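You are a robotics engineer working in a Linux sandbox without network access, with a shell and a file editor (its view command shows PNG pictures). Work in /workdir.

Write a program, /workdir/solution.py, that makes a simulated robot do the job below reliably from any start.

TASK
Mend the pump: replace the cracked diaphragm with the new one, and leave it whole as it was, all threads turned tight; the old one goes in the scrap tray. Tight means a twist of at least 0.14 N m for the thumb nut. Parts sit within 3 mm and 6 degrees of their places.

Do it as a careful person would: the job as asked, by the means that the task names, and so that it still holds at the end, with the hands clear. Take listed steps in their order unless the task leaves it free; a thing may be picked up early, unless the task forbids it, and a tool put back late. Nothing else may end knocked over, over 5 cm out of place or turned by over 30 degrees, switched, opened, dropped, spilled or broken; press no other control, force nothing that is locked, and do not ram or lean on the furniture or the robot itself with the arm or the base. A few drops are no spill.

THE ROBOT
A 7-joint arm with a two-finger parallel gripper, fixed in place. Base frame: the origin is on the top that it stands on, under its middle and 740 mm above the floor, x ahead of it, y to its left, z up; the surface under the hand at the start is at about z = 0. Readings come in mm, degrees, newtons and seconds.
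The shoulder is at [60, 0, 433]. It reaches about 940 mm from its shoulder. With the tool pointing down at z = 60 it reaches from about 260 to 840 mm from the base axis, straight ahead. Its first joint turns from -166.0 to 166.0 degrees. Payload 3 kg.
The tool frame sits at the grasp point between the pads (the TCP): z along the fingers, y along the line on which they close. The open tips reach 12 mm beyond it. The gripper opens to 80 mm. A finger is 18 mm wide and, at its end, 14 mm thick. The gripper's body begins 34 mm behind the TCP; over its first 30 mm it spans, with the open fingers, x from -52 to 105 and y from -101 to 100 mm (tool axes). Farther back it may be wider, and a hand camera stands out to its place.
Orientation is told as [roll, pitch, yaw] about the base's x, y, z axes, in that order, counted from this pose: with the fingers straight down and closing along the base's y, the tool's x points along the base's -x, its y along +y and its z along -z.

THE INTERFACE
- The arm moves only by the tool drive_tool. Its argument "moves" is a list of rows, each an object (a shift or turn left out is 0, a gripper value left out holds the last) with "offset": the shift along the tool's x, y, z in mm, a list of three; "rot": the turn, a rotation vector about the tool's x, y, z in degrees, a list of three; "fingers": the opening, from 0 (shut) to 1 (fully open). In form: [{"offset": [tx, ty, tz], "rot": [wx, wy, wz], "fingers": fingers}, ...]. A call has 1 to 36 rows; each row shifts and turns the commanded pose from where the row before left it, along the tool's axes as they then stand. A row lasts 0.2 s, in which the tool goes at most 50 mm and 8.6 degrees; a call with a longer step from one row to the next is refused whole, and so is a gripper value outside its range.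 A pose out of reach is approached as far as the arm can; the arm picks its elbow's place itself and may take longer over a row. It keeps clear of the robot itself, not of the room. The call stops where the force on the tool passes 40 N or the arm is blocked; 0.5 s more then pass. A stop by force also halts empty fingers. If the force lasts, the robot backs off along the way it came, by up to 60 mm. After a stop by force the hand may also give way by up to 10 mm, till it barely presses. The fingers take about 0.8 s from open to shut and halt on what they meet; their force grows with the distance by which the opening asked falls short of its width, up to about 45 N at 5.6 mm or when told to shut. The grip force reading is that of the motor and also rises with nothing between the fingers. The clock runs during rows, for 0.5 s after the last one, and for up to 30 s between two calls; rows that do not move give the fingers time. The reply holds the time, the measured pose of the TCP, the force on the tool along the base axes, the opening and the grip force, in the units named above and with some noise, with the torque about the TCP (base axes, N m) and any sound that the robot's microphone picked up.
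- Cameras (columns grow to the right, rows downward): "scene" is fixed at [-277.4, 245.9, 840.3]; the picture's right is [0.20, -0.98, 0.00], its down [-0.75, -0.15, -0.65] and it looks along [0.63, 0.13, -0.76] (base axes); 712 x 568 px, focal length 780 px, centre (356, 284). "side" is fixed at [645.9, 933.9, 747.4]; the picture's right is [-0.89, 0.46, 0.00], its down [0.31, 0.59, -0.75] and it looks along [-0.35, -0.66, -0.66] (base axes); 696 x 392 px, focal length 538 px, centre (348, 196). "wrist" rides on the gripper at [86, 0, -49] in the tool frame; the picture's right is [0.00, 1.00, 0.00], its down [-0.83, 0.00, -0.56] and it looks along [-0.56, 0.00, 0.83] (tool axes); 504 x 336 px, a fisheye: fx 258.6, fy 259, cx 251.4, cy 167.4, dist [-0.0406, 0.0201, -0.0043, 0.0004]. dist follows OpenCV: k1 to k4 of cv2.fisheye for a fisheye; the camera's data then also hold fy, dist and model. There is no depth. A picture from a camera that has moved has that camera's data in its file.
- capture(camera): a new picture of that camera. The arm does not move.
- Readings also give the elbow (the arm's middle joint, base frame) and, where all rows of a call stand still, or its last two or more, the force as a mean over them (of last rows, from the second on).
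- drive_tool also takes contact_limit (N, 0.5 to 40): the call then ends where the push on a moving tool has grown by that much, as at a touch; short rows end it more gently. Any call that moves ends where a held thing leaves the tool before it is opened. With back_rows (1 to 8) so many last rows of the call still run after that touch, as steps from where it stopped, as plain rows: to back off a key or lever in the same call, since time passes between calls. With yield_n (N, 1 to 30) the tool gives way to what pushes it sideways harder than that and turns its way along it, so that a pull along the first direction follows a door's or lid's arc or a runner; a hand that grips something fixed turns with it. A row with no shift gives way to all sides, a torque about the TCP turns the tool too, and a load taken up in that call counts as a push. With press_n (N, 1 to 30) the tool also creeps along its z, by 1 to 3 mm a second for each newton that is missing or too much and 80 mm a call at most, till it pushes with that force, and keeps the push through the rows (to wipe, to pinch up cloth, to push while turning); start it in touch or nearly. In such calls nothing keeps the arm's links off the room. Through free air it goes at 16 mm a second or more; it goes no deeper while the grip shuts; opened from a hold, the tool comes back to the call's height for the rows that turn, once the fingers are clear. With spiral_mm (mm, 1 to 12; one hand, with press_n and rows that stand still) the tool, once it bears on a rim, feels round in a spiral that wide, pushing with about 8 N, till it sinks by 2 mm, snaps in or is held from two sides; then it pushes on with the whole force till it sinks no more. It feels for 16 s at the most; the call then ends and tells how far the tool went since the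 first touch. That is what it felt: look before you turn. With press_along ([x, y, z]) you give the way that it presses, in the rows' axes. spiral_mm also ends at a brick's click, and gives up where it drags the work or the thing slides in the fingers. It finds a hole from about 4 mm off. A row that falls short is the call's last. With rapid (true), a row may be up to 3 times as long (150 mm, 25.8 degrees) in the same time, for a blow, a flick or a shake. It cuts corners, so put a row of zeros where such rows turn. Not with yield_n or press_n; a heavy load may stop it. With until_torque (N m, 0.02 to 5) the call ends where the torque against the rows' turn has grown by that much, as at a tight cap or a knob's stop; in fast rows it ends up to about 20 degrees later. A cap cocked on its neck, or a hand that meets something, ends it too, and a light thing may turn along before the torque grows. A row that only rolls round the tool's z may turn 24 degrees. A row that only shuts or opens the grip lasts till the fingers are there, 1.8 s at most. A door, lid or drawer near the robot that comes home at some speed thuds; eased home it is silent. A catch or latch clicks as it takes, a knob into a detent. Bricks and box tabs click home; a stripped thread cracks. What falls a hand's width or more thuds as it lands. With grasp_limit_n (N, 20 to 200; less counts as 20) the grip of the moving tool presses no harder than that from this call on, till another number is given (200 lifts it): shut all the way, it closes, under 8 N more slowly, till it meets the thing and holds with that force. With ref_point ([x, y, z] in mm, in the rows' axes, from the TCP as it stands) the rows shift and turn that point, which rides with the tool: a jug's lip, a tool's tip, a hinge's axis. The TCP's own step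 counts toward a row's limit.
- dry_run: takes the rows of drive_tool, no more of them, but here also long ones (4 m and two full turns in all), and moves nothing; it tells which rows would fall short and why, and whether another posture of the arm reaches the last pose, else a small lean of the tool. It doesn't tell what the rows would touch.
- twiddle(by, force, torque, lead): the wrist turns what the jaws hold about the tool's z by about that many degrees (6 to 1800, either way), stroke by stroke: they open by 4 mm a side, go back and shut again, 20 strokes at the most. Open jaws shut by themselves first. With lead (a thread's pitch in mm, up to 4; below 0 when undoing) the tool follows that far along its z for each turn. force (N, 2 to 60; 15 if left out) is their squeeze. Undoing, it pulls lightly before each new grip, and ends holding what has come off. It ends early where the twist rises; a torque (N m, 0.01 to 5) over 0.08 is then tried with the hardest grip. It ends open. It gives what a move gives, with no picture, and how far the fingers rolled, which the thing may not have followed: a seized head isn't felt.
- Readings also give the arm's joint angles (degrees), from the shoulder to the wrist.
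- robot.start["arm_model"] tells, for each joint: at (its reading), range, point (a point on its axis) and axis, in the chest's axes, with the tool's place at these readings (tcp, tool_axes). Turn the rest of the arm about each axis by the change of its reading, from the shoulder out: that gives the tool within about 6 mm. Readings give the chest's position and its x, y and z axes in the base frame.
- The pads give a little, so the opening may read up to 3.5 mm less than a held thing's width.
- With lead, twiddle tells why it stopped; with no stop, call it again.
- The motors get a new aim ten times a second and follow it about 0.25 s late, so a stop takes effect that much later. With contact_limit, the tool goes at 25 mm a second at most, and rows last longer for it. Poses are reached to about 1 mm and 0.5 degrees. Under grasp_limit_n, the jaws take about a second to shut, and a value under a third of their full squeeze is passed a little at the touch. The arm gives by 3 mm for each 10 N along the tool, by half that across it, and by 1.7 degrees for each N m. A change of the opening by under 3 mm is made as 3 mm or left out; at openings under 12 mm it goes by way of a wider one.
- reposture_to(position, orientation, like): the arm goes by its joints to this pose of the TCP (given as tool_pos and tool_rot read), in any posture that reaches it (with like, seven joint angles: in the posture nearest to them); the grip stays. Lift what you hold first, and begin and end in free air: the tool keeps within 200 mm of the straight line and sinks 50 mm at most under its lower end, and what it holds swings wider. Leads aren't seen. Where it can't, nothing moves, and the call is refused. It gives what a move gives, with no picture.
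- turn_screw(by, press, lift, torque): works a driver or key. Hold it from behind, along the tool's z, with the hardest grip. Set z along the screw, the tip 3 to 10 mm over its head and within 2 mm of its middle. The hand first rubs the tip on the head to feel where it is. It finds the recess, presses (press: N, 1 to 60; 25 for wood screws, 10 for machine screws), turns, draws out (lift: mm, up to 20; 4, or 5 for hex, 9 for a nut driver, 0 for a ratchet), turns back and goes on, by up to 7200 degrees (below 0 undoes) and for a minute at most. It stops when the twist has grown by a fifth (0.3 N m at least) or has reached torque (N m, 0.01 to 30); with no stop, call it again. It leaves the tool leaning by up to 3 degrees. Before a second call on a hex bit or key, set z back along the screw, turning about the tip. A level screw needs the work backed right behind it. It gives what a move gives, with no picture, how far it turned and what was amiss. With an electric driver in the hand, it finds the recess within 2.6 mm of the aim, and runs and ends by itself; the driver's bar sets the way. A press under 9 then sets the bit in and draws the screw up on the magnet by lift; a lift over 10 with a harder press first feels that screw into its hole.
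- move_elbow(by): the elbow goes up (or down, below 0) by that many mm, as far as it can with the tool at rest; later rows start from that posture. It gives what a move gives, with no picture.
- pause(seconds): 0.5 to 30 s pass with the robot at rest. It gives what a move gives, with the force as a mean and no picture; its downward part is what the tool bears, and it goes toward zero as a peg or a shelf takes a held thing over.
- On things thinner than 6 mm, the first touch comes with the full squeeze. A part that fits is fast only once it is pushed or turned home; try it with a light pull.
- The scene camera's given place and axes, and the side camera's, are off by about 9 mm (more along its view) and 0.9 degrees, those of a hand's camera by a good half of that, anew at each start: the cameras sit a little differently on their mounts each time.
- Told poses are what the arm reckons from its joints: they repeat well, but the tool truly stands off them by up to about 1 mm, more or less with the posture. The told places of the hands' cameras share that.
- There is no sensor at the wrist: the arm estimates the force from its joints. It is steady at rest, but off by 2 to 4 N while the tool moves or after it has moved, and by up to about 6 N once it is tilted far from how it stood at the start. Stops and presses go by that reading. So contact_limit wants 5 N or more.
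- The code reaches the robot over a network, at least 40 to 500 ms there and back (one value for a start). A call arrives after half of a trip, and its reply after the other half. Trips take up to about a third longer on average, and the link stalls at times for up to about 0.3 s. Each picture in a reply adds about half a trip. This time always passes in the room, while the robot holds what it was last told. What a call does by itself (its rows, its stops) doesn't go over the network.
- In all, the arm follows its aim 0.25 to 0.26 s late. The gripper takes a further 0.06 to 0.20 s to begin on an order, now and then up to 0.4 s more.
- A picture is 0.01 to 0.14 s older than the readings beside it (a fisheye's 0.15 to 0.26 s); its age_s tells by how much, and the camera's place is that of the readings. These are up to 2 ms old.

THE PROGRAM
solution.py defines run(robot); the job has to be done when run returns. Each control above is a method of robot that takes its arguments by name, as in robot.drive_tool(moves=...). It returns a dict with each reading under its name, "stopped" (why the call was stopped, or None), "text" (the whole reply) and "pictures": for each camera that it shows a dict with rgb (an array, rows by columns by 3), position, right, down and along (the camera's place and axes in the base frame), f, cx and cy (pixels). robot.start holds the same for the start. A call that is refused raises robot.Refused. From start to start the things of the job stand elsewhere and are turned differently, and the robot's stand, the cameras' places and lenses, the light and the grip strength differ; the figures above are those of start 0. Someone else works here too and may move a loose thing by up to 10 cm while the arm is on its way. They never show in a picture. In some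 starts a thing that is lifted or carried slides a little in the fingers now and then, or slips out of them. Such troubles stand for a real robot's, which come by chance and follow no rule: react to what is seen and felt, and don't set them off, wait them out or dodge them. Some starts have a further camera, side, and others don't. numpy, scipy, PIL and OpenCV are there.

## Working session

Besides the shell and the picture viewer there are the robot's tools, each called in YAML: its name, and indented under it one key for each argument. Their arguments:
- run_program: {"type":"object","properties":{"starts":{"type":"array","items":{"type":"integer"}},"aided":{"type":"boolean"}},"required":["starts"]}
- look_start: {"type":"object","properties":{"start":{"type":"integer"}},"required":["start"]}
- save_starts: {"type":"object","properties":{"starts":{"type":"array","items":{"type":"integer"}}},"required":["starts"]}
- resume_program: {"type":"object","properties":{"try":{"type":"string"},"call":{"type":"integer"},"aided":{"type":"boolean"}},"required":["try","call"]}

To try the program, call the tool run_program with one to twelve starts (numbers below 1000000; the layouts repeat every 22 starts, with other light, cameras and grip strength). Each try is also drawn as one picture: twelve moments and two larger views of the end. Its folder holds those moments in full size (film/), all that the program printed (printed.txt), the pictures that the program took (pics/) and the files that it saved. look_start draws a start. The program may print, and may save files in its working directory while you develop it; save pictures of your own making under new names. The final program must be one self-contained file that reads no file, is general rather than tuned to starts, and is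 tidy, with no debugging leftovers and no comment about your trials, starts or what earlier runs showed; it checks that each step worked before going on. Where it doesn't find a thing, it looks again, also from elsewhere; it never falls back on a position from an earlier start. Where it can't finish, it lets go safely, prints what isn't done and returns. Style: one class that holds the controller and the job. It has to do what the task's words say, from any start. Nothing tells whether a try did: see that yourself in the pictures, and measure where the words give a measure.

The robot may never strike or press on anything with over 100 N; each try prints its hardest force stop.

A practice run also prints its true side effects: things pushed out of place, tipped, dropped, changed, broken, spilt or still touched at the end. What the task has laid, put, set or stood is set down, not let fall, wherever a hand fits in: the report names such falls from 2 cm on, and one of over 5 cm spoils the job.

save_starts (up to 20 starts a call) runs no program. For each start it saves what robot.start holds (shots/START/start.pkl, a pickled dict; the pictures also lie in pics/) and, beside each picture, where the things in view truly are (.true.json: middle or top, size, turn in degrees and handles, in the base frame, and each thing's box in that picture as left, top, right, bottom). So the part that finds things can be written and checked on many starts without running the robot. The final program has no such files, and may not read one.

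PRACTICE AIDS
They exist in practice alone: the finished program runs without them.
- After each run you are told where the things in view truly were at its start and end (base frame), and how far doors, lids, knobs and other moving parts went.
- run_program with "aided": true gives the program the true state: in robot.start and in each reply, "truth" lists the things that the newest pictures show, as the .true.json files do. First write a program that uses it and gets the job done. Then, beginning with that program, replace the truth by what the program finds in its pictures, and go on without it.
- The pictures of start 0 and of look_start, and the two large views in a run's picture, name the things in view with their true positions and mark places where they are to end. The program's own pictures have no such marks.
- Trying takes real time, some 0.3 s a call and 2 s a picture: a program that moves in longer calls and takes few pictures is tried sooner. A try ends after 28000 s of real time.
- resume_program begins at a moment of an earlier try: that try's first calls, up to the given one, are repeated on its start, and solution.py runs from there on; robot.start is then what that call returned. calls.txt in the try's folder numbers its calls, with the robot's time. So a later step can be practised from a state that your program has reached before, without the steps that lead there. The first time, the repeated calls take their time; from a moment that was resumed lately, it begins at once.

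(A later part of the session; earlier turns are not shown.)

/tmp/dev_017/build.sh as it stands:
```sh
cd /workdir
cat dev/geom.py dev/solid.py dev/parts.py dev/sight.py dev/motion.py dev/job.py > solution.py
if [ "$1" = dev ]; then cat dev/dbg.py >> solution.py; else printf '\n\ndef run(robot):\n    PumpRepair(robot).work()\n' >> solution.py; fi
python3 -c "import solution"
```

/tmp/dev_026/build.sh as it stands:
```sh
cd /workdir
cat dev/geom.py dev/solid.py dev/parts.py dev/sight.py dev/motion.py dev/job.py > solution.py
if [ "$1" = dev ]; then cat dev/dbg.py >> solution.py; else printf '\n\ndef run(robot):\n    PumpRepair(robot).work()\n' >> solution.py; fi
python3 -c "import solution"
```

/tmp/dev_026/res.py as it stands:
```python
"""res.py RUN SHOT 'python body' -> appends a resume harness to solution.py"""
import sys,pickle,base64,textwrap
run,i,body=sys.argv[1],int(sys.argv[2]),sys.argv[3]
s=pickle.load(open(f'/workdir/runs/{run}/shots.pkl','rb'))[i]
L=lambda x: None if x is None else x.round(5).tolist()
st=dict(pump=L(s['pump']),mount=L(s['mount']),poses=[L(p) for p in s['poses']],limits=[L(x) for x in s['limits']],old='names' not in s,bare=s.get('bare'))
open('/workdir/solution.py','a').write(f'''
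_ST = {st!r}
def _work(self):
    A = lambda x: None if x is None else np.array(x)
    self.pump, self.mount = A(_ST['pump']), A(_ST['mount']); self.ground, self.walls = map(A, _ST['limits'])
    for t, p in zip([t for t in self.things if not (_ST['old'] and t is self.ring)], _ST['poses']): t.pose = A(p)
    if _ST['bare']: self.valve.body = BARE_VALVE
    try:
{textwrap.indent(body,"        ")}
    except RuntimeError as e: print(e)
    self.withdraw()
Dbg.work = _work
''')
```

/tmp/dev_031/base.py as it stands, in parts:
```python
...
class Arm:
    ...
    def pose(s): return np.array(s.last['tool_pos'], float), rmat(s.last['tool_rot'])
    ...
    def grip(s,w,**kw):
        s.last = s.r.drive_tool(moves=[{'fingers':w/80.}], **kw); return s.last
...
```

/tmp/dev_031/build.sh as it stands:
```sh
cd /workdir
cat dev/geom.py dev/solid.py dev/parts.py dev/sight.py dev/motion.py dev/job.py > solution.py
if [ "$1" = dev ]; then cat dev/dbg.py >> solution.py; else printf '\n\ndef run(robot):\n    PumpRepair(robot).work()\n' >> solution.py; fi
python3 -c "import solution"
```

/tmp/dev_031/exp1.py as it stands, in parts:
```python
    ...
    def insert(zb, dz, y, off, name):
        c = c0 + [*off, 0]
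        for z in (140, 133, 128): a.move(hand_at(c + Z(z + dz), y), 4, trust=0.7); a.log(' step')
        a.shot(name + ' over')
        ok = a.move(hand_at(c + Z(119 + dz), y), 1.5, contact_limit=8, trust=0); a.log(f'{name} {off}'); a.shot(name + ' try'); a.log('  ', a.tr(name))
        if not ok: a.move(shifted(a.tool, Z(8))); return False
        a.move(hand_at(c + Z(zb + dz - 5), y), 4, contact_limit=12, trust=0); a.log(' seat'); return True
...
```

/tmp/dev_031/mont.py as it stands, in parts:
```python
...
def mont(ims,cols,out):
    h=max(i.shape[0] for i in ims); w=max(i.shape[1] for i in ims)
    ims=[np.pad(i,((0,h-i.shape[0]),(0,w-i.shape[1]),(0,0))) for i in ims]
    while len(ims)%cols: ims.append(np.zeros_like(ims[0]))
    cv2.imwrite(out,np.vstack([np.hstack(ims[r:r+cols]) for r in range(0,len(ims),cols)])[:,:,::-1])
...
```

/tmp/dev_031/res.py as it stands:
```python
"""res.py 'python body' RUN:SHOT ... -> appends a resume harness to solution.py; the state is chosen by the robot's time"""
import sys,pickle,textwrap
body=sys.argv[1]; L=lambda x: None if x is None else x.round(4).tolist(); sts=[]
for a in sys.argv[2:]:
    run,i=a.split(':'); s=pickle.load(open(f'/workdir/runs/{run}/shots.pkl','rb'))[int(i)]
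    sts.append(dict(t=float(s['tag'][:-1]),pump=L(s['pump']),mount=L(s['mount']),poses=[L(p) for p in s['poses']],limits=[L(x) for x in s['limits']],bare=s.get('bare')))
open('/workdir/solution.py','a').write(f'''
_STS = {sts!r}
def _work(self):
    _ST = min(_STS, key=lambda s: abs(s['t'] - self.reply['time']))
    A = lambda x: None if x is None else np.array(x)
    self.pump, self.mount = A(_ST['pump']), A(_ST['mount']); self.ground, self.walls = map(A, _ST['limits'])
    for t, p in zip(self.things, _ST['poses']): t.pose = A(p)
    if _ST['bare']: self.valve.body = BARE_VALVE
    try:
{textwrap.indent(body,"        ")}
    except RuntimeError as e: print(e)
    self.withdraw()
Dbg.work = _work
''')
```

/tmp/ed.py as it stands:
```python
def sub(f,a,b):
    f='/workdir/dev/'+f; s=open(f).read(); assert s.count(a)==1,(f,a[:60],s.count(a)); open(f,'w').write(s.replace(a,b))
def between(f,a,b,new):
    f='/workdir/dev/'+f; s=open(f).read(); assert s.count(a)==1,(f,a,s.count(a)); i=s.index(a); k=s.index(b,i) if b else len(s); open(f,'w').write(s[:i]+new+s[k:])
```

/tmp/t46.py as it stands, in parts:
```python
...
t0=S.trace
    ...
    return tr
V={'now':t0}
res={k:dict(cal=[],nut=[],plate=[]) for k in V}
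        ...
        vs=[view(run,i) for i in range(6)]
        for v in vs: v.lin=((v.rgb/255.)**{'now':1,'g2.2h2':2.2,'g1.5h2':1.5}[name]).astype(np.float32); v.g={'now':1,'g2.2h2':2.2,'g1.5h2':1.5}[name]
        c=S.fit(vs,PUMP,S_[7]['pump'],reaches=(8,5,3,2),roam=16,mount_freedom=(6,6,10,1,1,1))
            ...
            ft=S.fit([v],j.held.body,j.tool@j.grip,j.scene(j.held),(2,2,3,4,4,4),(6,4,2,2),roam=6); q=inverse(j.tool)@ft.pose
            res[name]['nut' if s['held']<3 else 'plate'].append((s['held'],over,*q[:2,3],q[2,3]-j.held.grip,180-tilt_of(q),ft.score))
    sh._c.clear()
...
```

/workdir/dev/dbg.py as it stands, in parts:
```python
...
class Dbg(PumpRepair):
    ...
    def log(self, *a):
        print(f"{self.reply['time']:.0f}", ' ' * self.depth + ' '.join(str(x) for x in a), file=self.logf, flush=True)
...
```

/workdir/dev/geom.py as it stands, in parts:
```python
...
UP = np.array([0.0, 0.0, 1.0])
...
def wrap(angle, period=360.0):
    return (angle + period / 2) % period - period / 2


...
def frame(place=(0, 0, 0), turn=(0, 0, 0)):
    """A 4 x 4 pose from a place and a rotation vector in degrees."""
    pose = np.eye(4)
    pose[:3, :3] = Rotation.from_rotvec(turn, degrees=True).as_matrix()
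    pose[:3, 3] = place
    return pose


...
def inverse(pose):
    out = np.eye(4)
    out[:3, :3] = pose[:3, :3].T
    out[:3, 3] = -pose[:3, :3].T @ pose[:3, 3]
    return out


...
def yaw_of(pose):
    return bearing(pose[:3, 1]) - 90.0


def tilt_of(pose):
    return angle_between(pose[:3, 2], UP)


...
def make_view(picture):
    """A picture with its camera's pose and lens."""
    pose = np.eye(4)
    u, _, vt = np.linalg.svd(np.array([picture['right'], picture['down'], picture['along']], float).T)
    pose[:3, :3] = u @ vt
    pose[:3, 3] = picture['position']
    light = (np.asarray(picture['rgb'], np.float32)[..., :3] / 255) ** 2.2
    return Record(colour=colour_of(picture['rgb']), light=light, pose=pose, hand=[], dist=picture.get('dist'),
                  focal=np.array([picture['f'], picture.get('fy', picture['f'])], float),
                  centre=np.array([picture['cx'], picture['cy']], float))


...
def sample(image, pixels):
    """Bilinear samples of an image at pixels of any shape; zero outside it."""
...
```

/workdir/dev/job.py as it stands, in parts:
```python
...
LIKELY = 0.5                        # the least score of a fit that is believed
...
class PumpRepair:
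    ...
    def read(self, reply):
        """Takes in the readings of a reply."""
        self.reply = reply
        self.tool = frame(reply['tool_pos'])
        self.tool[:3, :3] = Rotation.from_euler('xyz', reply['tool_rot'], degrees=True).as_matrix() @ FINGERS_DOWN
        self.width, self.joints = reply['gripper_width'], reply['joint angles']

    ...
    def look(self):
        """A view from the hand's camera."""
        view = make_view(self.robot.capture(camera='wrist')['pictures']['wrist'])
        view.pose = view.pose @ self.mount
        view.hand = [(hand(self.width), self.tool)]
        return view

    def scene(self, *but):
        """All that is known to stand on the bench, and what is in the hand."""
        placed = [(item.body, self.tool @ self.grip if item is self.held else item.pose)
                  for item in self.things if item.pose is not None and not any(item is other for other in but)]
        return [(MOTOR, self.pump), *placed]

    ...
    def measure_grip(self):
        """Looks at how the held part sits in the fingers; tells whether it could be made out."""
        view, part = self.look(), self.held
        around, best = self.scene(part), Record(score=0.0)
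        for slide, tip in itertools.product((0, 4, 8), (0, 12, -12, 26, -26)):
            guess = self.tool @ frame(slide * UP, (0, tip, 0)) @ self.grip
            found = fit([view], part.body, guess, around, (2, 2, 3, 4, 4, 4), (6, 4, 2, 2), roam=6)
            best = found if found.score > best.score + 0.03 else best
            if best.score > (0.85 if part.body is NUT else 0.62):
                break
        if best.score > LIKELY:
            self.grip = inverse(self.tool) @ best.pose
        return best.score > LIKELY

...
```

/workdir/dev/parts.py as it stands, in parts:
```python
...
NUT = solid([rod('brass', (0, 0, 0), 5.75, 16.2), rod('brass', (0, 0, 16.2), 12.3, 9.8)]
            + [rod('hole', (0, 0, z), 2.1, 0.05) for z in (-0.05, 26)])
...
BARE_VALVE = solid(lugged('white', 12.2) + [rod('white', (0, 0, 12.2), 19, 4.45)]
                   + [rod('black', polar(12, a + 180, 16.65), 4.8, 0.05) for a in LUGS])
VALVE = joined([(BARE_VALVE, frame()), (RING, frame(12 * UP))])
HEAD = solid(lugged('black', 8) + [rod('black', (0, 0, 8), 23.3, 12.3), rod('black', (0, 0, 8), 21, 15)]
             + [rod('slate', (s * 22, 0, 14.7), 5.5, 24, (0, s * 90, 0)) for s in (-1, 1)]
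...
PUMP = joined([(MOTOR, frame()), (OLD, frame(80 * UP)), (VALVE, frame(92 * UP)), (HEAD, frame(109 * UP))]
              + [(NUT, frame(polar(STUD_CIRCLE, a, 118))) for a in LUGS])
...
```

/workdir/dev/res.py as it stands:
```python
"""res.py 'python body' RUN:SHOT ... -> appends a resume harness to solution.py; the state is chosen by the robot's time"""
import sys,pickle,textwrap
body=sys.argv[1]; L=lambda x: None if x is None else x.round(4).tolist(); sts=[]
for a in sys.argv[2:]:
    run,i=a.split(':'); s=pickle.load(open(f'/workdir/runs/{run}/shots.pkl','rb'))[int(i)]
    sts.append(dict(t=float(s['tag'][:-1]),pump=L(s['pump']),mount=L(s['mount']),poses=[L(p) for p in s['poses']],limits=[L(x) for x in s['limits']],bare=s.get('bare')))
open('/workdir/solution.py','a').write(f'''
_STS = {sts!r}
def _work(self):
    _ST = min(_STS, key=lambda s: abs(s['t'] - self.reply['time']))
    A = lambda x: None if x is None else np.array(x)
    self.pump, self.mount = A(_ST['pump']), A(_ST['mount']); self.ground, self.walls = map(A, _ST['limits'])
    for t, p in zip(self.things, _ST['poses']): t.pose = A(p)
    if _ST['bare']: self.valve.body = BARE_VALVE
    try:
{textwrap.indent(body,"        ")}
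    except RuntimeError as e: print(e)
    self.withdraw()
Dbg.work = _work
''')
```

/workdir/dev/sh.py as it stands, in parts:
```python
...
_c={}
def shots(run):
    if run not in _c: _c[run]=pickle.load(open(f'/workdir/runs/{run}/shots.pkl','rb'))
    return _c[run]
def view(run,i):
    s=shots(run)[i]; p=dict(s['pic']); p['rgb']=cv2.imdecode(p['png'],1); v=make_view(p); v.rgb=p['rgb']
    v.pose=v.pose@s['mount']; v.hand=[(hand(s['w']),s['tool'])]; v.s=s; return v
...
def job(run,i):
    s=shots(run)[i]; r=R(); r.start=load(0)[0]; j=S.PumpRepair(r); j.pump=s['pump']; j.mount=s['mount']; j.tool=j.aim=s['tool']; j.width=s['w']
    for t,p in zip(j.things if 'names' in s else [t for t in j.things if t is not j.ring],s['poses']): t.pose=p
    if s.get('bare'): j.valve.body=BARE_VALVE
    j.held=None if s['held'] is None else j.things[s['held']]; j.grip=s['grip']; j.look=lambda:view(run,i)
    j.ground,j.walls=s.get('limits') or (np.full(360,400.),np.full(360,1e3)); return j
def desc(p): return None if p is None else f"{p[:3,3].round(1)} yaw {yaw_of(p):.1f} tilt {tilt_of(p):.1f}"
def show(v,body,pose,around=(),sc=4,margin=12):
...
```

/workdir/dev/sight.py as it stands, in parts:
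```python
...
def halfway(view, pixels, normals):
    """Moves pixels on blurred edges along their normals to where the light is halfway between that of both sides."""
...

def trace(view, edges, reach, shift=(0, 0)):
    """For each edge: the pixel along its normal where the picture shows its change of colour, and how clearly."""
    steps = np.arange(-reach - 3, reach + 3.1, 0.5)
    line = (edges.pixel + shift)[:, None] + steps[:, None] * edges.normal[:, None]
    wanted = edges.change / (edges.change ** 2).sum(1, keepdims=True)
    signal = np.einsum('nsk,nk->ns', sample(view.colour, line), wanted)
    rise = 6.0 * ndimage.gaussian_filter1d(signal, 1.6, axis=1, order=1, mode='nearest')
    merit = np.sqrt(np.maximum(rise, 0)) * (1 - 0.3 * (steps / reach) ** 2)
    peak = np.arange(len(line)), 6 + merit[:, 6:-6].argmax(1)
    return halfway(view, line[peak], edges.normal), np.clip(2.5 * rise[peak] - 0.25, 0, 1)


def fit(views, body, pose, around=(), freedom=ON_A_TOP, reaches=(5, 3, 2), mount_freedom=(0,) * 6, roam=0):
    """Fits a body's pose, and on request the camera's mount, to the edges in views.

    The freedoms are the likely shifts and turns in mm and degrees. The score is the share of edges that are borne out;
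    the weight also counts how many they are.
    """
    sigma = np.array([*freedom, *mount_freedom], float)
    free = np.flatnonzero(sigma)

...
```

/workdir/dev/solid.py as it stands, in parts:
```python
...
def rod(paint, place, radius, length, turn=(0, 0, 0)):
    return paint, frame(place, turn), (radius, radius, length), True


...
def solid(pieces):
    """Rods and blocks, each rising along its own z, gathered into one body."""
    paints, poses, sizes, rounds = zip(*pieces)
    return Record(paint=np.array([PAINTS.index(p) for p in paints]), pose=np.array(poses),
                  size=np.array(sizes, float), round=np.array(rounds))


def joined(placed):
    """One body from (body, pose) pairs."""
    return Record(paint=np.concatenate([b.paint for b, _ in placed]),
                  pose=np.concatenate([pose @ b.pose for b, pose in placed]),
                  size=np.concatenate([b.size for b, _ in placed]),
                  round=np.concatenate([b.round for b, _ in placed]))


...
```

```bash
cd /workdir && python3 - <<'EOF'
s=open('/tmp/t46.py').read()
s=s.replace("V={'now':t0}","""h0=S.halfway
def tw(view,edges,reach,shift=(0,0)):
    at,c=t0(view,edges,reach,shift); return h0(view,at,edges.normal),c
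V={'twice':tw}""").replace("{'now':1,","{'twice':2.2,'now':1,")
s=s.replace("            res[name]['nut' if","            if ft.score<0.62: print(run,i,s['held'],over,round(ft.score,2))\n            res[name]['nut' if")
open('/tmp/t47.py','w').write(s)
EOF
python3 /tmp/t47.py; grep -h "locate= \(valve\|pump\)\|at_home= \(valve\|pump\|seal\)" runs/032_*/log.txt | grep at_home | awk '{print $3, $(NF-2)}' | cut -c1-10 | sort | awk '{a[$1]=a[$1]" "$2} END{for(k in a) print k,a[k]}'
```

```text
026_start15 26 4 True 0.56
026_start15 53 4 True 0.54
026_start27 62 3 False 0.61
026_start28 56 3 False 0.6
026_start40 56 3 False 0.56
032_start70 56 3 False 0.56
twice cal mean [-0.02 -0.1  -0.02  0.82  0.01 -0.04  0.36] sd [0.53 0.41 0.17 0.02 0.14 0.13 0.16]
  nut 0 73 [ 0.3   0.   -0.83  0.39  0.95] sd [0.72 0.39 0.59 0.47 0.03]
  nut 1 148 [ 0.03  0.03 -0.58  0.45  0.91] sd [0.82 0.41 0.65 0.44 0.03]
  plate 3 0 42 [-0.14 -0.07  0.03  0.46  0.71] sd [0.52 0.46 0.5  0.22 0.07] min 0.56
  plate 3 1 42 [ 0.18 -0.14 -0.13  0.46  0.75] sd [0.47 0.39 0.55 0.22 0.03] min 0.69
  plate 4 0 42 [-0.65 -0.12 -0.2   0.66  0.8 ] sd [0.56 0.46 0.49 0.33 0.05] min 0.65
  plate 4 1 42 [-0.84 -0.18 -0.18  1.07  0.75] sd [0.52 0.46 0.45 0.41 0.06] min 0.54
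  plate 5 0 41 [ 0.    0.05 -0.19  0.19  0.97] sd [0.71 0.38 0.4  0.2  0.03] min 0.87
  plate 6 0 24 [-0.48  0.02  0.43  0.34  0.94] sd [0.87 0.49 0.68 3.05 0.03] min 0.88
  plate 6 1 21 [-0.26 -0.06 -0.02  0.38  0.95] sd [0.72 0.4  0.52 0.15 0.02] min 0.9
pump  0.71( 0.72( 0.73( 0.75( 0.76( 0.79( 0.79( 0.79( 0.79( 0.83(
seal  1.00( 1.00( 1.00( 1.00( 1.00( 1.00( 1.00( 1.00( 1.00( 1.00(
valve  0.87 0.87 0.88 0.89 0.90 0.91 0.92 0.93 0.93 0.94
```

```bash
cd /workdir && cat > /tmp/e4.py <<'EOF'
import sys; sys.path.insert(0,'/tmp')
from ed import sub, between
sub('geom.py', "/ 255) ** 2.2", "/ 255) ** 1.8")
between('sight.py', 'def trace(view', 'def fit(views', '''def trace(view, edges, reach, shift=(0, 0)):
    """For each edge: the pixel along its normal where the picture shows its change of colour, and how clearly."""
    steps = np.arange(-reach - 3, reach + 3.1, 0.5)
    colours = sample(view.colour, (edges.pixel + shift)[:, None] + steps[:, None] * edges.normal[:, None])
    signal = np.einsum('nsk,nk->ns', colours, edges.change / (edges.change ** 2).sum(1, keepdims=True))
    rise = 6.0 * ndimage.gaussian_filter1d(signal, 1.6, axis=1, order=1, mode='nearest')
    peak = 6 + (np.sqrt(np.maximum(rise, 0)) * (1 - 0.3 * (steps / reach) ** 2))[:, 6:-6].argmax(1)
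    before, at, after = (rise[np.arange(len(peak)), peak + k] for k in (-1, 0, 1))
    fine = np.clip(0.5 * (before - after) / np.minimum(before - 2 * at + after, -1e-6), -1, 1)
    pixels = edges.pixel + shift + (steps[peak] + 0.5 * fine)[:, None] * edges.normal
    return halfway(view, pixels, edges.normal), np.clip(2.5 * at - 0.25, 0, 1)


''')
EOF
python3 /tmp/e4.py && sh dev/build.sh dev && cat > /tmp/t41.py <<'EOF'
import sys; sys.path.insert(0,'/workdir/dev')
from sh import *
ims=[]
for run,i in (('026_start15',26),('026_start15',53),('026_start40',56),('032_start70',56)):
    v=view(run,i); j=job(run,i); part=j.held
    g0=j.grip.copy(); ok=j.measure_grip(); 
    print(i,desc(g0),'->',desc(j.grip),ok)
    ims.append(show(v,part.body,j.tool@j.grip,j.scene(part),sc=3,margin=10))
H=max(i.shape[0] for i in ims); W=max(i.shape[1] for i in ims)
ims=[cv2.copyMakeBorder(i,0,H-i.shape[0],0,W-i.shape[1],0) for i in ims]
mont(ims,2,'/workdir/v/m.png')
EOF
python3 /tmp/t41.py
```

```text
26 [ 0.4 -0.2 14.1] yaw -89.7 tilt 179.8 -> [-0.3 -0.4 13.4] yaw -89.6 tilt 179.3 True
53 [ 0.7 -0.4 12.5] yaw -89.6 tilt 178.4 -> [-1.6 -0.8 14.4] yaw -89.2 tilt 177.2 True
56 [ 0.3 -0.5 13.9] yaw 30.3 tilt 179.8 -> [ 0.2 -0.2 13.3] yaw 29.7 tilt 179.1 True
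56 [-0.2 -0.4 13.3] yaw 30.2 tilt 179.9 -> [-0.2 -0.5 13.2] yaw 30.0 tilt 179.5 True
```

View /workdir/v/m.png

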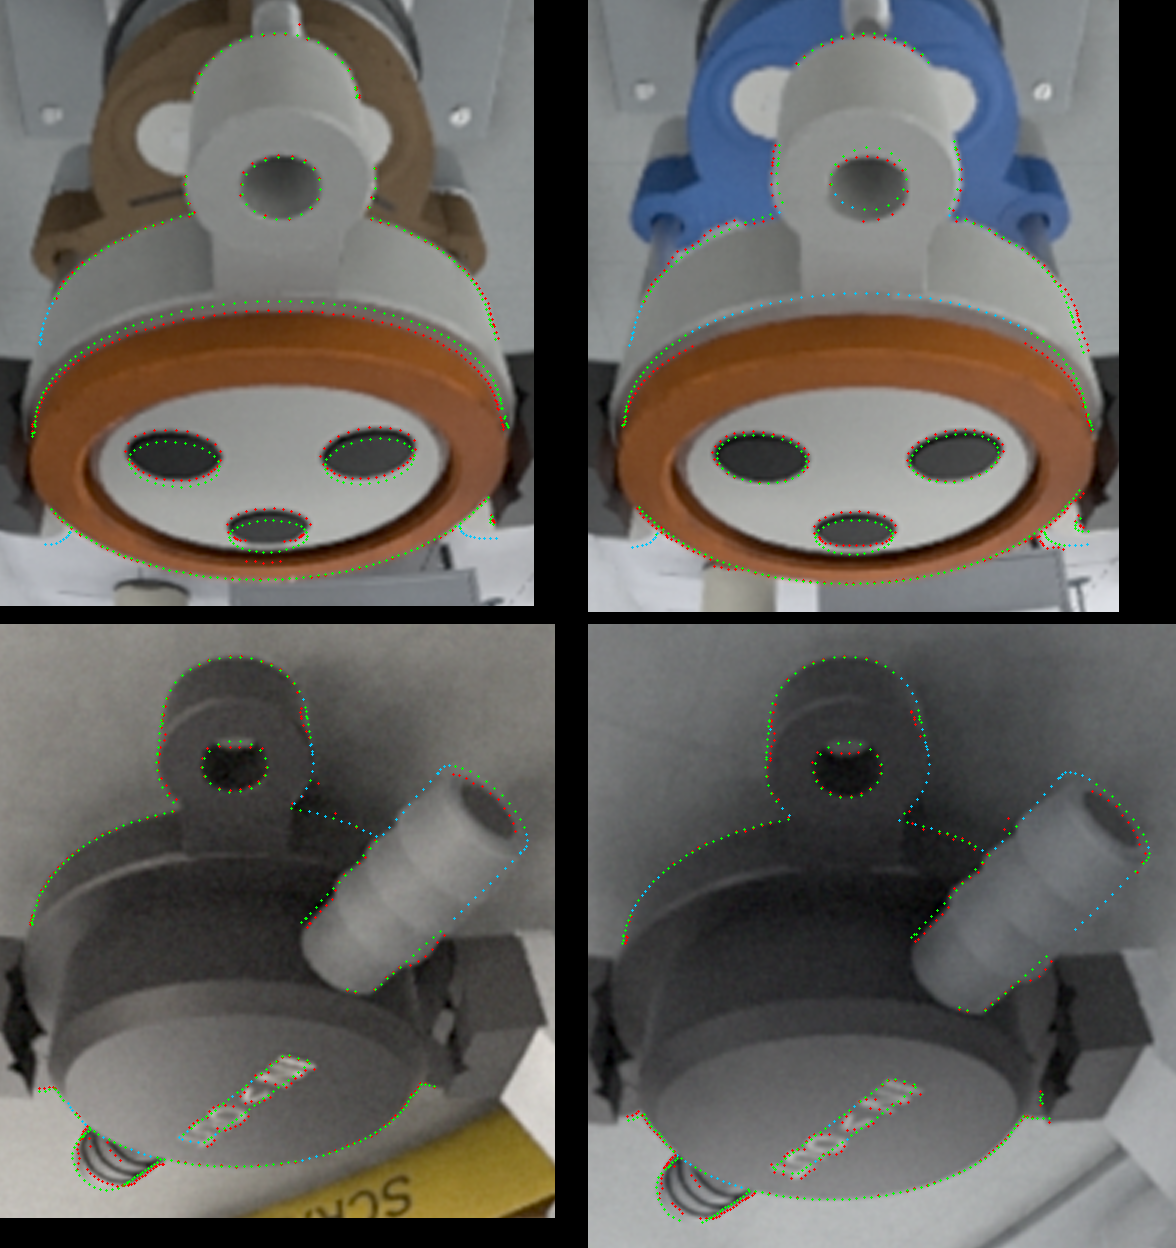

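```bash
cd /workdir && cat > /tmp/e5.py <<'EOF'
import sys; sys.path.insert(0,'/tmp')
from ed import sub, between
sub('parts.py', '''HEAD = solid(''', '''# The ring has play on the valve plate, so its edges are masked where the plate's pose has to be exact.
MASKED_VALVE = joined([(BARE_VALVE, frame()), (solid([rod('hand', (0, 0, 0), 29, 4.4)]), frame(12.2 * UP))])
HEAD = solid(''')
sub('job.py', '''        around, best = self.scene(part), Record(score=0.0)
''', '''        body, around, best = MASKED_VALVE if part.body is VALVE else part.body, self.scene(part), Record(score=0.0)
''')
sub('job.py', "found = fit([view], part.body, guess, around, (2, 2, 3, 4, 4, 4)", "found = fit([view], body, guess, around, (2, 2, 3, 4, 4, 4)")
EOF
python3 /tmp/e5.py && sh dev/build.sh dev && cat > /tmp/t48.py <<'EOF'
import sys,glob,os,re,pickle; sys.path.insert(0,'/workdir/dev')
from sh import *
import sh
R=[]
for r in sorted(glob.glob('runs/032_*')+glob.glob('runs/026_*')):
    run=os.path.basename(r); S_=shots(run); L=open(r+'/log.txt').read()
    ms=[int(m[1]) for m in re.finditer(r'measure_grip= \w+ #(\d+)',L) if S_[int(m[1])]['held']==4]
    if not ms: continue
    c=S.fit([view(run,i) for i in range(6)],PUMP,S_[7]['pump'],reaches=(8,5,3,2),roam=16,mount_freedom=(6,6,10,1,1,1))
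    for i in ms:
        s=S_[i]; v=view(run,i); j=job(run,i); v.pose=v.pose@inverse(s['mount'])@c.mount
        over=math.dist(s['tool'][:2,3],s['pump'][:2,3])<60; row=[over]
        for body in (VALVE,MASKED_VALVE):
            ft=S.fit([v],body,j.tool@j.grip,j.scene(j.held),(2,2,3,4,4,4),(6,4,2,2),roam=6); q=inverse(j.tool)@ft.pose
            row+=[*q[:2,3],q[2,3]-14.2,180-tilt_of(q),wrap(yaw_of(q),30),ft.score]
        R.append(row)
        if min(row[6],row[12])<0.68 or max(row[4],row[10])>1.2: print(run,i,np.round(row,2))
    sh._c.clear()
R=np.array(R)
for o in (0,1):
    a=R[R[:,0]==o]; print(o,'med',np.median(a[:,1:],0),'\n  sd',a[:,1:].std(0))
EOF
python3 /tmp/t48.py
```

```text
026_start15 26 [ 1.   -0.27 -0.33 -0.62  0.71  0.47  0.56 -0.44 -0.03  0.54  0.68  0.21  0.71]
026_start15 28 [ 0.    0.65 -0.16 -1.75  1.11  0.31  0.64 -0.25 -0.08  0.02  0.68  0.38  0.75]
026_start15 52 [ 0.    0.45 -0.34 -1.52  0.74  0.41  0.68 -0.39 -0.25  0.21  0.2   0.41  0.8 ]
026_start15 53 [ 1.   -0.59 -0.64 -0.58  1.06  0.3   0.52 -0.53 -0.47  0.51  0.82  0.28  0.72]
026_start17 28 [ 0.    0.35  0.8  -0.25  0.18 -0.07  0.65  0.11  0.7   0.75  0.29  0.11  0.62]
026_start25 50 [ 1.   -1.    0.1  -0.42  0.41  0.23  0.72 -1.21  0.27  0.67  1.62  0.26  0.69]
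026_start31 47 [ 1.   -0.41 -0.4  -0.72  0.7  -0.03  0.68 -0.1   0.01  0.13  0.19 -0.72  0.61]
026_start32 47 [ 1.    0.3  -0.29 -0.34  0.41 -0.55  0.7  -0.44 -0.19  0.94  0.4  -0.56  0.67]
026_start40 47 [ 1.   -0.57 -0.75 -0.49  0.35  0.21  0.74 -0.7  -0.67  0.69  1.55 -0.32  0.82]
032_start66 28 [ 0.   -0.14 -0.87 -0.27  0.13  0.35  0.68 -0.82 -0.8   0.9   0.18  0.17  0.67]
032_start66 47 [ 1.   -0.86 -0.71 -0.33  0.33  0.82  0.63 -1.55 -0.3   0.92  0.29  0.15  0.66]
032_start68 53 [ 1.    0.14 -0.34 -1.59  0.18  0.18  0.67  0.27 -0.2  -0.6   0.63  0.01  0.75]
032_start74 26 [ 1.   -0.83  0.45 -0.25  0.3  -0.49  0.66 -1.54  0.23  0.92  0.24 -0.15  0.64]
032_start74 48 [ 1.   -0.12  0.78 -0.6   0.12 -0.32  0.6  -0.3   0.61  0.4   0.28  0.    0.55]
032_start80 47 [ 1.    0.2   0.11 -0.7   0.24  0.44  0.62 -0.16  0.76  0.66  1.   -0.28  0.76]
0 med [-0.12 -0.1  -0.51  0.32  0.12  0.77 -0.78  0.02  0.59  0.47  0.01  0.83] 
  sd [0.51 0.46 0.48 0.2  0.38 0.04 0.53 0.38 0.43 0.2  0.31 0.06]
1 med [-0.24 -0.15 -0.59  0.32  0.14  0.73 -0.73 -0.16  0.61  0.4  -0.07  0.77] 
  sd [0.49 0.47 0.43 0.2  0.4  0.06 0.55 0.41 0.46 0.33 0.32 0.07]
```

```bash
cd /workdir && cat > /tmp/e6.py <<'EOF'
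import sys; sys.path.insert(0,'/tmp')
from ed import sub, between
between('parts.py', '# The ring has play on the valve plate', 'HEAD = solid(', '')
between('job.py', '    def measure_grip(self):', '    # ------------------------------------------------------------ planning', '''    def measure_grip(self):
        """Looks at how the held part sits in the fingers; tells whether it could be made out."""
        view, part = self.look(), self.held
        around, best = self.scene(part), Record(score=0.0)
        for slide, tip in itertools.product((0, 4, 8), (0, 12, -12, 26, -26)):
            guess = self.tool @ frame(slide * UP, (0, tip, 0)) @ self.grip
            found = fit([view], part.body, guess, around, (2, 2, 3, 4, 4, 4), (6, 4, 2, 2), roam=6)
            best = found if found.score > best.score + 0.06 else best
            if best.score > (0.85 if part.body is NUT else 0.62):
                break
        seen = best.score > (LIKELY if part.body is NUT else 0.42)
        if seen:
            self.grip = inverse(self.tool) @ best.pose
        return seen

''')
EOF
python3 /tmp/e6.py && sh dev/build.sh dev && sed -n '/^6[89][0-9] screw_on/,/^87[0-9] /p' runs/032_start70/log.txt | cut -c1-130 | head -80; grep -n "^16[0-9]\.\| 16[0-9]" runs/032_start73/calls.txt | head; tail -32 runs/032_start73/calls.txt | cut -c1-100 | head -8
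```

```text
687 screw_on thumb 330
691  locate= thumb #68 (474.5,259.9,0.0 y76.8 t0.0)
691  pick thumb #68
691   best_grip= thumb (474.5,259.9,26.0 y75.0 t0.0v) 37 
705  start_nut 330
706   ! [467.9, 261.6, 176.7] 82 w 0.0 q -8 -54 row 5: the held thing left the tool; the commanded pose is n
708   dropped= True 
708  start_nut= False 
711  recognise= #70#71 thumb 0.86(439.7,350.7,12.3 y35.7 t90.0) 
718  recognise= #72#73 thumb 0.88(439.9,350.0,12.3 y35.9 t90.0) 
718  locate= thumb #72#73 (439.9,350.0,12.3 y35.9 t90.0)
718  pick thumb #72#73
718   best_grip= thumb (453.4,331.3,16.9 y-234.1 t24.0v) 37 
732  start_nut 330
732   park
732    measure_grip= True #75 (-21.6,-0.2,16.7 y-266.2 t117.9) w23.5
735    ! [463.2, 319.4, 180.8] 110 w 0.0 q 15 -97 row 8: the held thing left the tool; the commanded pose is n
736    dropped= True 
736  start_nut= False 
740  recognise= #76#77 thumb 0.99(458.3,286.7,26.1 y-193.3 t0.0v) 
744  recognise= #78#79 thumb 1.00(458.1,287.1,26.1 y-164.7 t0.0v) 
744  locate= thumb #78#79 (458.1,287.1,26.1 y-135.7 t0.0v)
744  pick thumb #78#79
744   best_grip= thumb (459.1,285.3,16.1 y-239.7 t24.0v) 36 
760  start_nut 330
760   park
760    measure_grip= True #81 (-8.0,-0.6,-7.3 y-105.1 t22.9) w23.5
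765    set_down (462.2,304.5,20.8 y82.7 t132.0) 0
767     measure_grip= True #83 (-7.1,-0.4,-7.7 y-105.1 t23.0) w23.5
771     ! [461.9, 304.3, 18.5] 83 w 23.5 q -17 -27 row 7: F changed by 
776  start_nut= False 
780  recognise= #84#85 thumb 0.87(463.1,326.0,5.3 y-6.3 t68.0) 
780  locate= thumb #84#85 (463.1,326.0,5.3 y-122.7 t68.0)
780  pick thumb #84#85
780   best_grip= thumb (461.0,306.6,18.2 y83.7 t0.0v) 36 
794   ! [463.4, 308.2, 37.1] 83 w 0.0 q -3 -57 SHORT
795   ! [461.4, 308.5, 37.0] 83 w 0.0 q -4 -57 row 1: the held thing left the tool; the commanded pose is n
797   dropped= True 
797  pick= False w23.5
800  recognise= #87#88 thumb 0.89(461.9,325.2,12.3 y-6.6 t90.0) 
800  locate= thumb #87#88 (461.9,325.2,12.3 y-96.6 t90.0)
800  pick thumb #87#88
800   best_grip= thumb (459.8,302.3,16.9 y-261.6 t24.0v) 38 
815  start_nut 330
815   park
815    measure_grip= True #90 (-20.1,-3.8,19.1 y-156.9 t123.5) w24.9
822    set_down (467.6,316.5,28.0 y33.2 t125.5) 0
824     measure_grip= True #92 (-19.5,-4.0,13.9 y-157.8 t115.6) w24.9
829     ! [468.3, 315.6, 24.3] 45 w 24.9 q -14 -12 row 7: F changed by 
833  start_nut= False 
838  recognise= #93#94 thumb 1.00(469.4,314.8,0.0 y-189.1 t0.0) 
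838  locate= thumb #93#94 (469.4,314.8,0.0 y-176.1 t0.0)
838  pick thumb #93#94
838   best_grip= thumb (469.4,314.8,26.0 y90.0 t0.0v) 37 
849  start_nut 330
855   measure_grip= True #96 (0.9,-0.4,28.2 y-93.6 t0.9v) w23.5
860   ! [346.2, 268.6, 151.8] -140 w 23.5 q 10 -168 row 9: F changed by 
866   pull_test= True F -15.7 z 151.2
919 tighten 90
945  ! [278.6, 286.5, 146.9] 39 w 23.5 q -19 -7 row 17: the torque g
952  ! [279.1, 286.5, 147.0] -142 w 23.5 q 12 -151 row 3: the torque gr
953 tighten= True  
953 tighten 210
974  ! [297.5, 219.0, 146.9] 113 w 23.5 q -2 -77 row 11: the torque g
980  ! [297.8, 219.7, 147.6] -158 w 24.1 q 10 -144 row 3: the torque gr
981 tighten= True  
981 tighten 330
995  ! [346.0, 268.9, 147.0] -41 w 23.8 q -32 53 row 22: the torque g
1002  ! [346.9, 269.1, 147.2] -146 w 23.8 q 15 -155 row 2: the torque gr
1003 tighten= True  
1011 at_home= thumb (279.8,286.6,118.0 y45.0 t0.0) #97#98 True 0.98(279.7,286.6,117.0 y32.6 t1.0)
1011 at_home= thumb (297.8,219.7,118.0 y45.0 t0.0) #97#98 True 0.98(298.1,219.7,117.1 y45.0 t1.0)
1011 at_home= thumb (346.8,268.7,118.0 y45.0 t0.0) #97#98 True 0.93(346.6,268.6,117.9 y53.5 t1.4)
1011 withdraw
53:53 160.0 s drive_tool
54:54 163.2 s drive_tool
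55:55 164.0 s drive_tool
56:56 165.2 s drive_tool
57:57 166.4 s drive_tool
58:58 166.5 s capture
59:59 166.8 s dry_run
60:60 168.1 s drive_tool
61:61 169.1 s drive_tool
58 166.5 s capture
59 166.8 s dry_run
60 168.1 s drive_tool
61 169.1 s drive_tool
62 170.1 s drive_tool
63 170.2 s capture
64 171.9 s drive_tool
65 172.0 s capture
```

```bash
cd /workdir && python3 dev/res.py 'nut=self.nuts[1]; nut.astray=True; self.screw_on(nut,210)' 032_start73:11
```

```text
(no output)
```

resume_program:
  try: "032_start73"
  call: 62
  aided: true

```text
start 73: the program ran to its end; ended at 386 s after 140 calls; force stops 0; side effects: none; picture: runs/033_start73/film.png
truly, at the start (base frame, mm): new diaphragm middle [496.0, 461.0, 6.0], turned 139.0 degrees; valve plate middle [406.0, 371.0, 100.0], turned -135.0 degrees; seal ring middle [400.0, 378.0, 107.0], turned -135.0 degrees; pump head middle [406.0, 371.0, 121.0], turned -135.0 degrees; thumb nut middle [428.0, 350.0, 131.0], turned -135.0 degrees; thumb nut middle [410.0, 417.0, 131.0], turned -135.0 degrees; thumb nut middle [361.0, 368.0, 131.0], turned -135.0 degrees; cracked diaphragm middle [406.0, 371.0, 86.0], turned -135.0 degrees; scrap top [223.0, 131.0, 4.0], turned -132.0 degrees
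truly, at the end (base frame, mm): new diaphragm middle [496.0, 461.0, 6.0], turned 139.0 degrees; valve plate middle [406.0, 371.0, 100.0], turned -135.0 degrees; seal ring middle [400.0, 378.0, 107.0], turned -135.0 degrees; pump head middle [406.0, 371.0, 121.0], turned -135.0 degrees; thumb nut middle [249.0, 310.0, 13.0], turned -44.0 degrees; thumb nut middle [410.0, 417.0, 131.0], turned 80.0 degrees; thumb nut middle [361.0, 368.0, 131.0], turned -135.0 degrees; cracked diaphragm middle [406.0, 371.0, 86.0], turned -135.0 degrees; scrap top [221.0, 128.0, 4.0], turned -131.0 degrees; leaflet middle [646.0, 217.0, 133.0], turned -118.0 degrees; scrap tray middle [221.0, 128.0, 14.0], turned -131.0 degrees
```

```bash
cd /workdir && cut -c1-140 runs/033_start73/log.txt
```

```text
170 screw_on thumb 210
173  recognise= #0#1 thumb 0.85(231.1,229.9,12.3 y88.3 t90.0) 
178  recognise= #2#3 thumb 0.81(230.6,229.9,15.5 y0.7 t99.0) 
178  locate= thumb #2#3 (230.6,229.9,15.5 y-84.8 t99.0)
178  pick thumb #2#3
178   best_grip= thumb (250.4,234.0,16.8 y-134.1 t24.0v) 43 
195  start_nut 210
195   park
195    measure_grip= True #5 (-14.0,-14.1,11.7 y74.2 t110.9) w24.5
202    set_down (340.4,213.3,23.9 y77.6 t148.0) 0
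204     measure_grip= True #7 (-17.3,-11.7,12.2 y77.5 t111.9) w24.5
208     ! [340.4, 213.3, 25.2] 87 w 24.5 q 3 -44 row 7: F changed by 
212  start_nut= False 
215  recognise= #8#9 thumb 0.91(346.7,216.8,12.3 y-29.4 t90.0) 
215  locate= thumb #8#9 (346.7,216.8,12.3 y60.6 t90.0)
215  pick thumb #8#9
215   best_grip= thumb (335.9,197.6,17.2 y60.6 t12.0v) 36 
229  start_nut 210
229   park
229    measure_grip= True #11 (-21.7,-2.1,16.2 y74.6 t115.8) w23.4
235    set_down (349.2,220.9,28.1 y-8.9 t126.0) 0
237     measure_grip= True #13 (-21.5,-1.6,16.7 y74.4 t115.6) w23.4
240     ! [349.3, 221.3, 26.2] -6 w 23.4 q -6 1 row 7: F changed by 
244  start_nut= False 
248  recognise= #14#15 thumb 0.87(347.6,222.5,12.3 y-113.3 t90.0) 
248  locate= thumb #14#15 (347.6,222.5,12.3 y-23.3 t90.0)
248  pick thumb #14#15
248   best_grip= thumb (326.4,231.6,16.9 y-23.3 t24.0v) 36 
262  start_nut 210
262   park
262    measure_grip= True #17 (-16.4,-0.0,18.2 y57.1 t128.1) w23.4
289    set_down (497.4,555.1,24.1 y-218.3 t128.1) 0
291     measure_grip= True #27 (-18.1,-0.2,21.0 y57.0 t128.0) w23.4
294     ! [497.8, 555.6, 28.5] 141 w 23.4 q -14 -50 row 7: F changed by 
298  start_nut= False 
300  locate= thumb #28 (497.2,556.8,0.0 y73.9 t0.0)
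300  pick thumb #28
300   best_grip= thumb (497.2,556.8,26.0 y90.0 t0.0v) 36 
310  start_nut 210
315   ! [409.9, 416.8, 167.0] -133 w 0.0 q 27 -159 row 23: the held thing left the tool; the commanded pose is 
316   dropped= True 
316  start_nut= False 
319  recognise= #30#31 thumb 0.98(410.5,416.6,122.9 y-134.8 t0.1) 
319  locate= thumb #30#31 (410.5,416.6,122.9 y-148.8 t0.0)
332  pull_test= True F -4.1 z 146.9
383 withdraw
```

```bash
cd /workdir && sed -i 's/^CLUMSY = .*/CLUMSY = 0.13/' dev/dbg.py && sh dev/build.sh dev && sed -i 's/^CLUMSY = .*/CLUMSY = 0.0/' dev/dbg.py && grep -n "^CLUMSY" solution.py; rm -rf /tmp/dev_034; cp -r dev /tmp/dev_034
```

```text
1676:CLUMSY = 0.13
```

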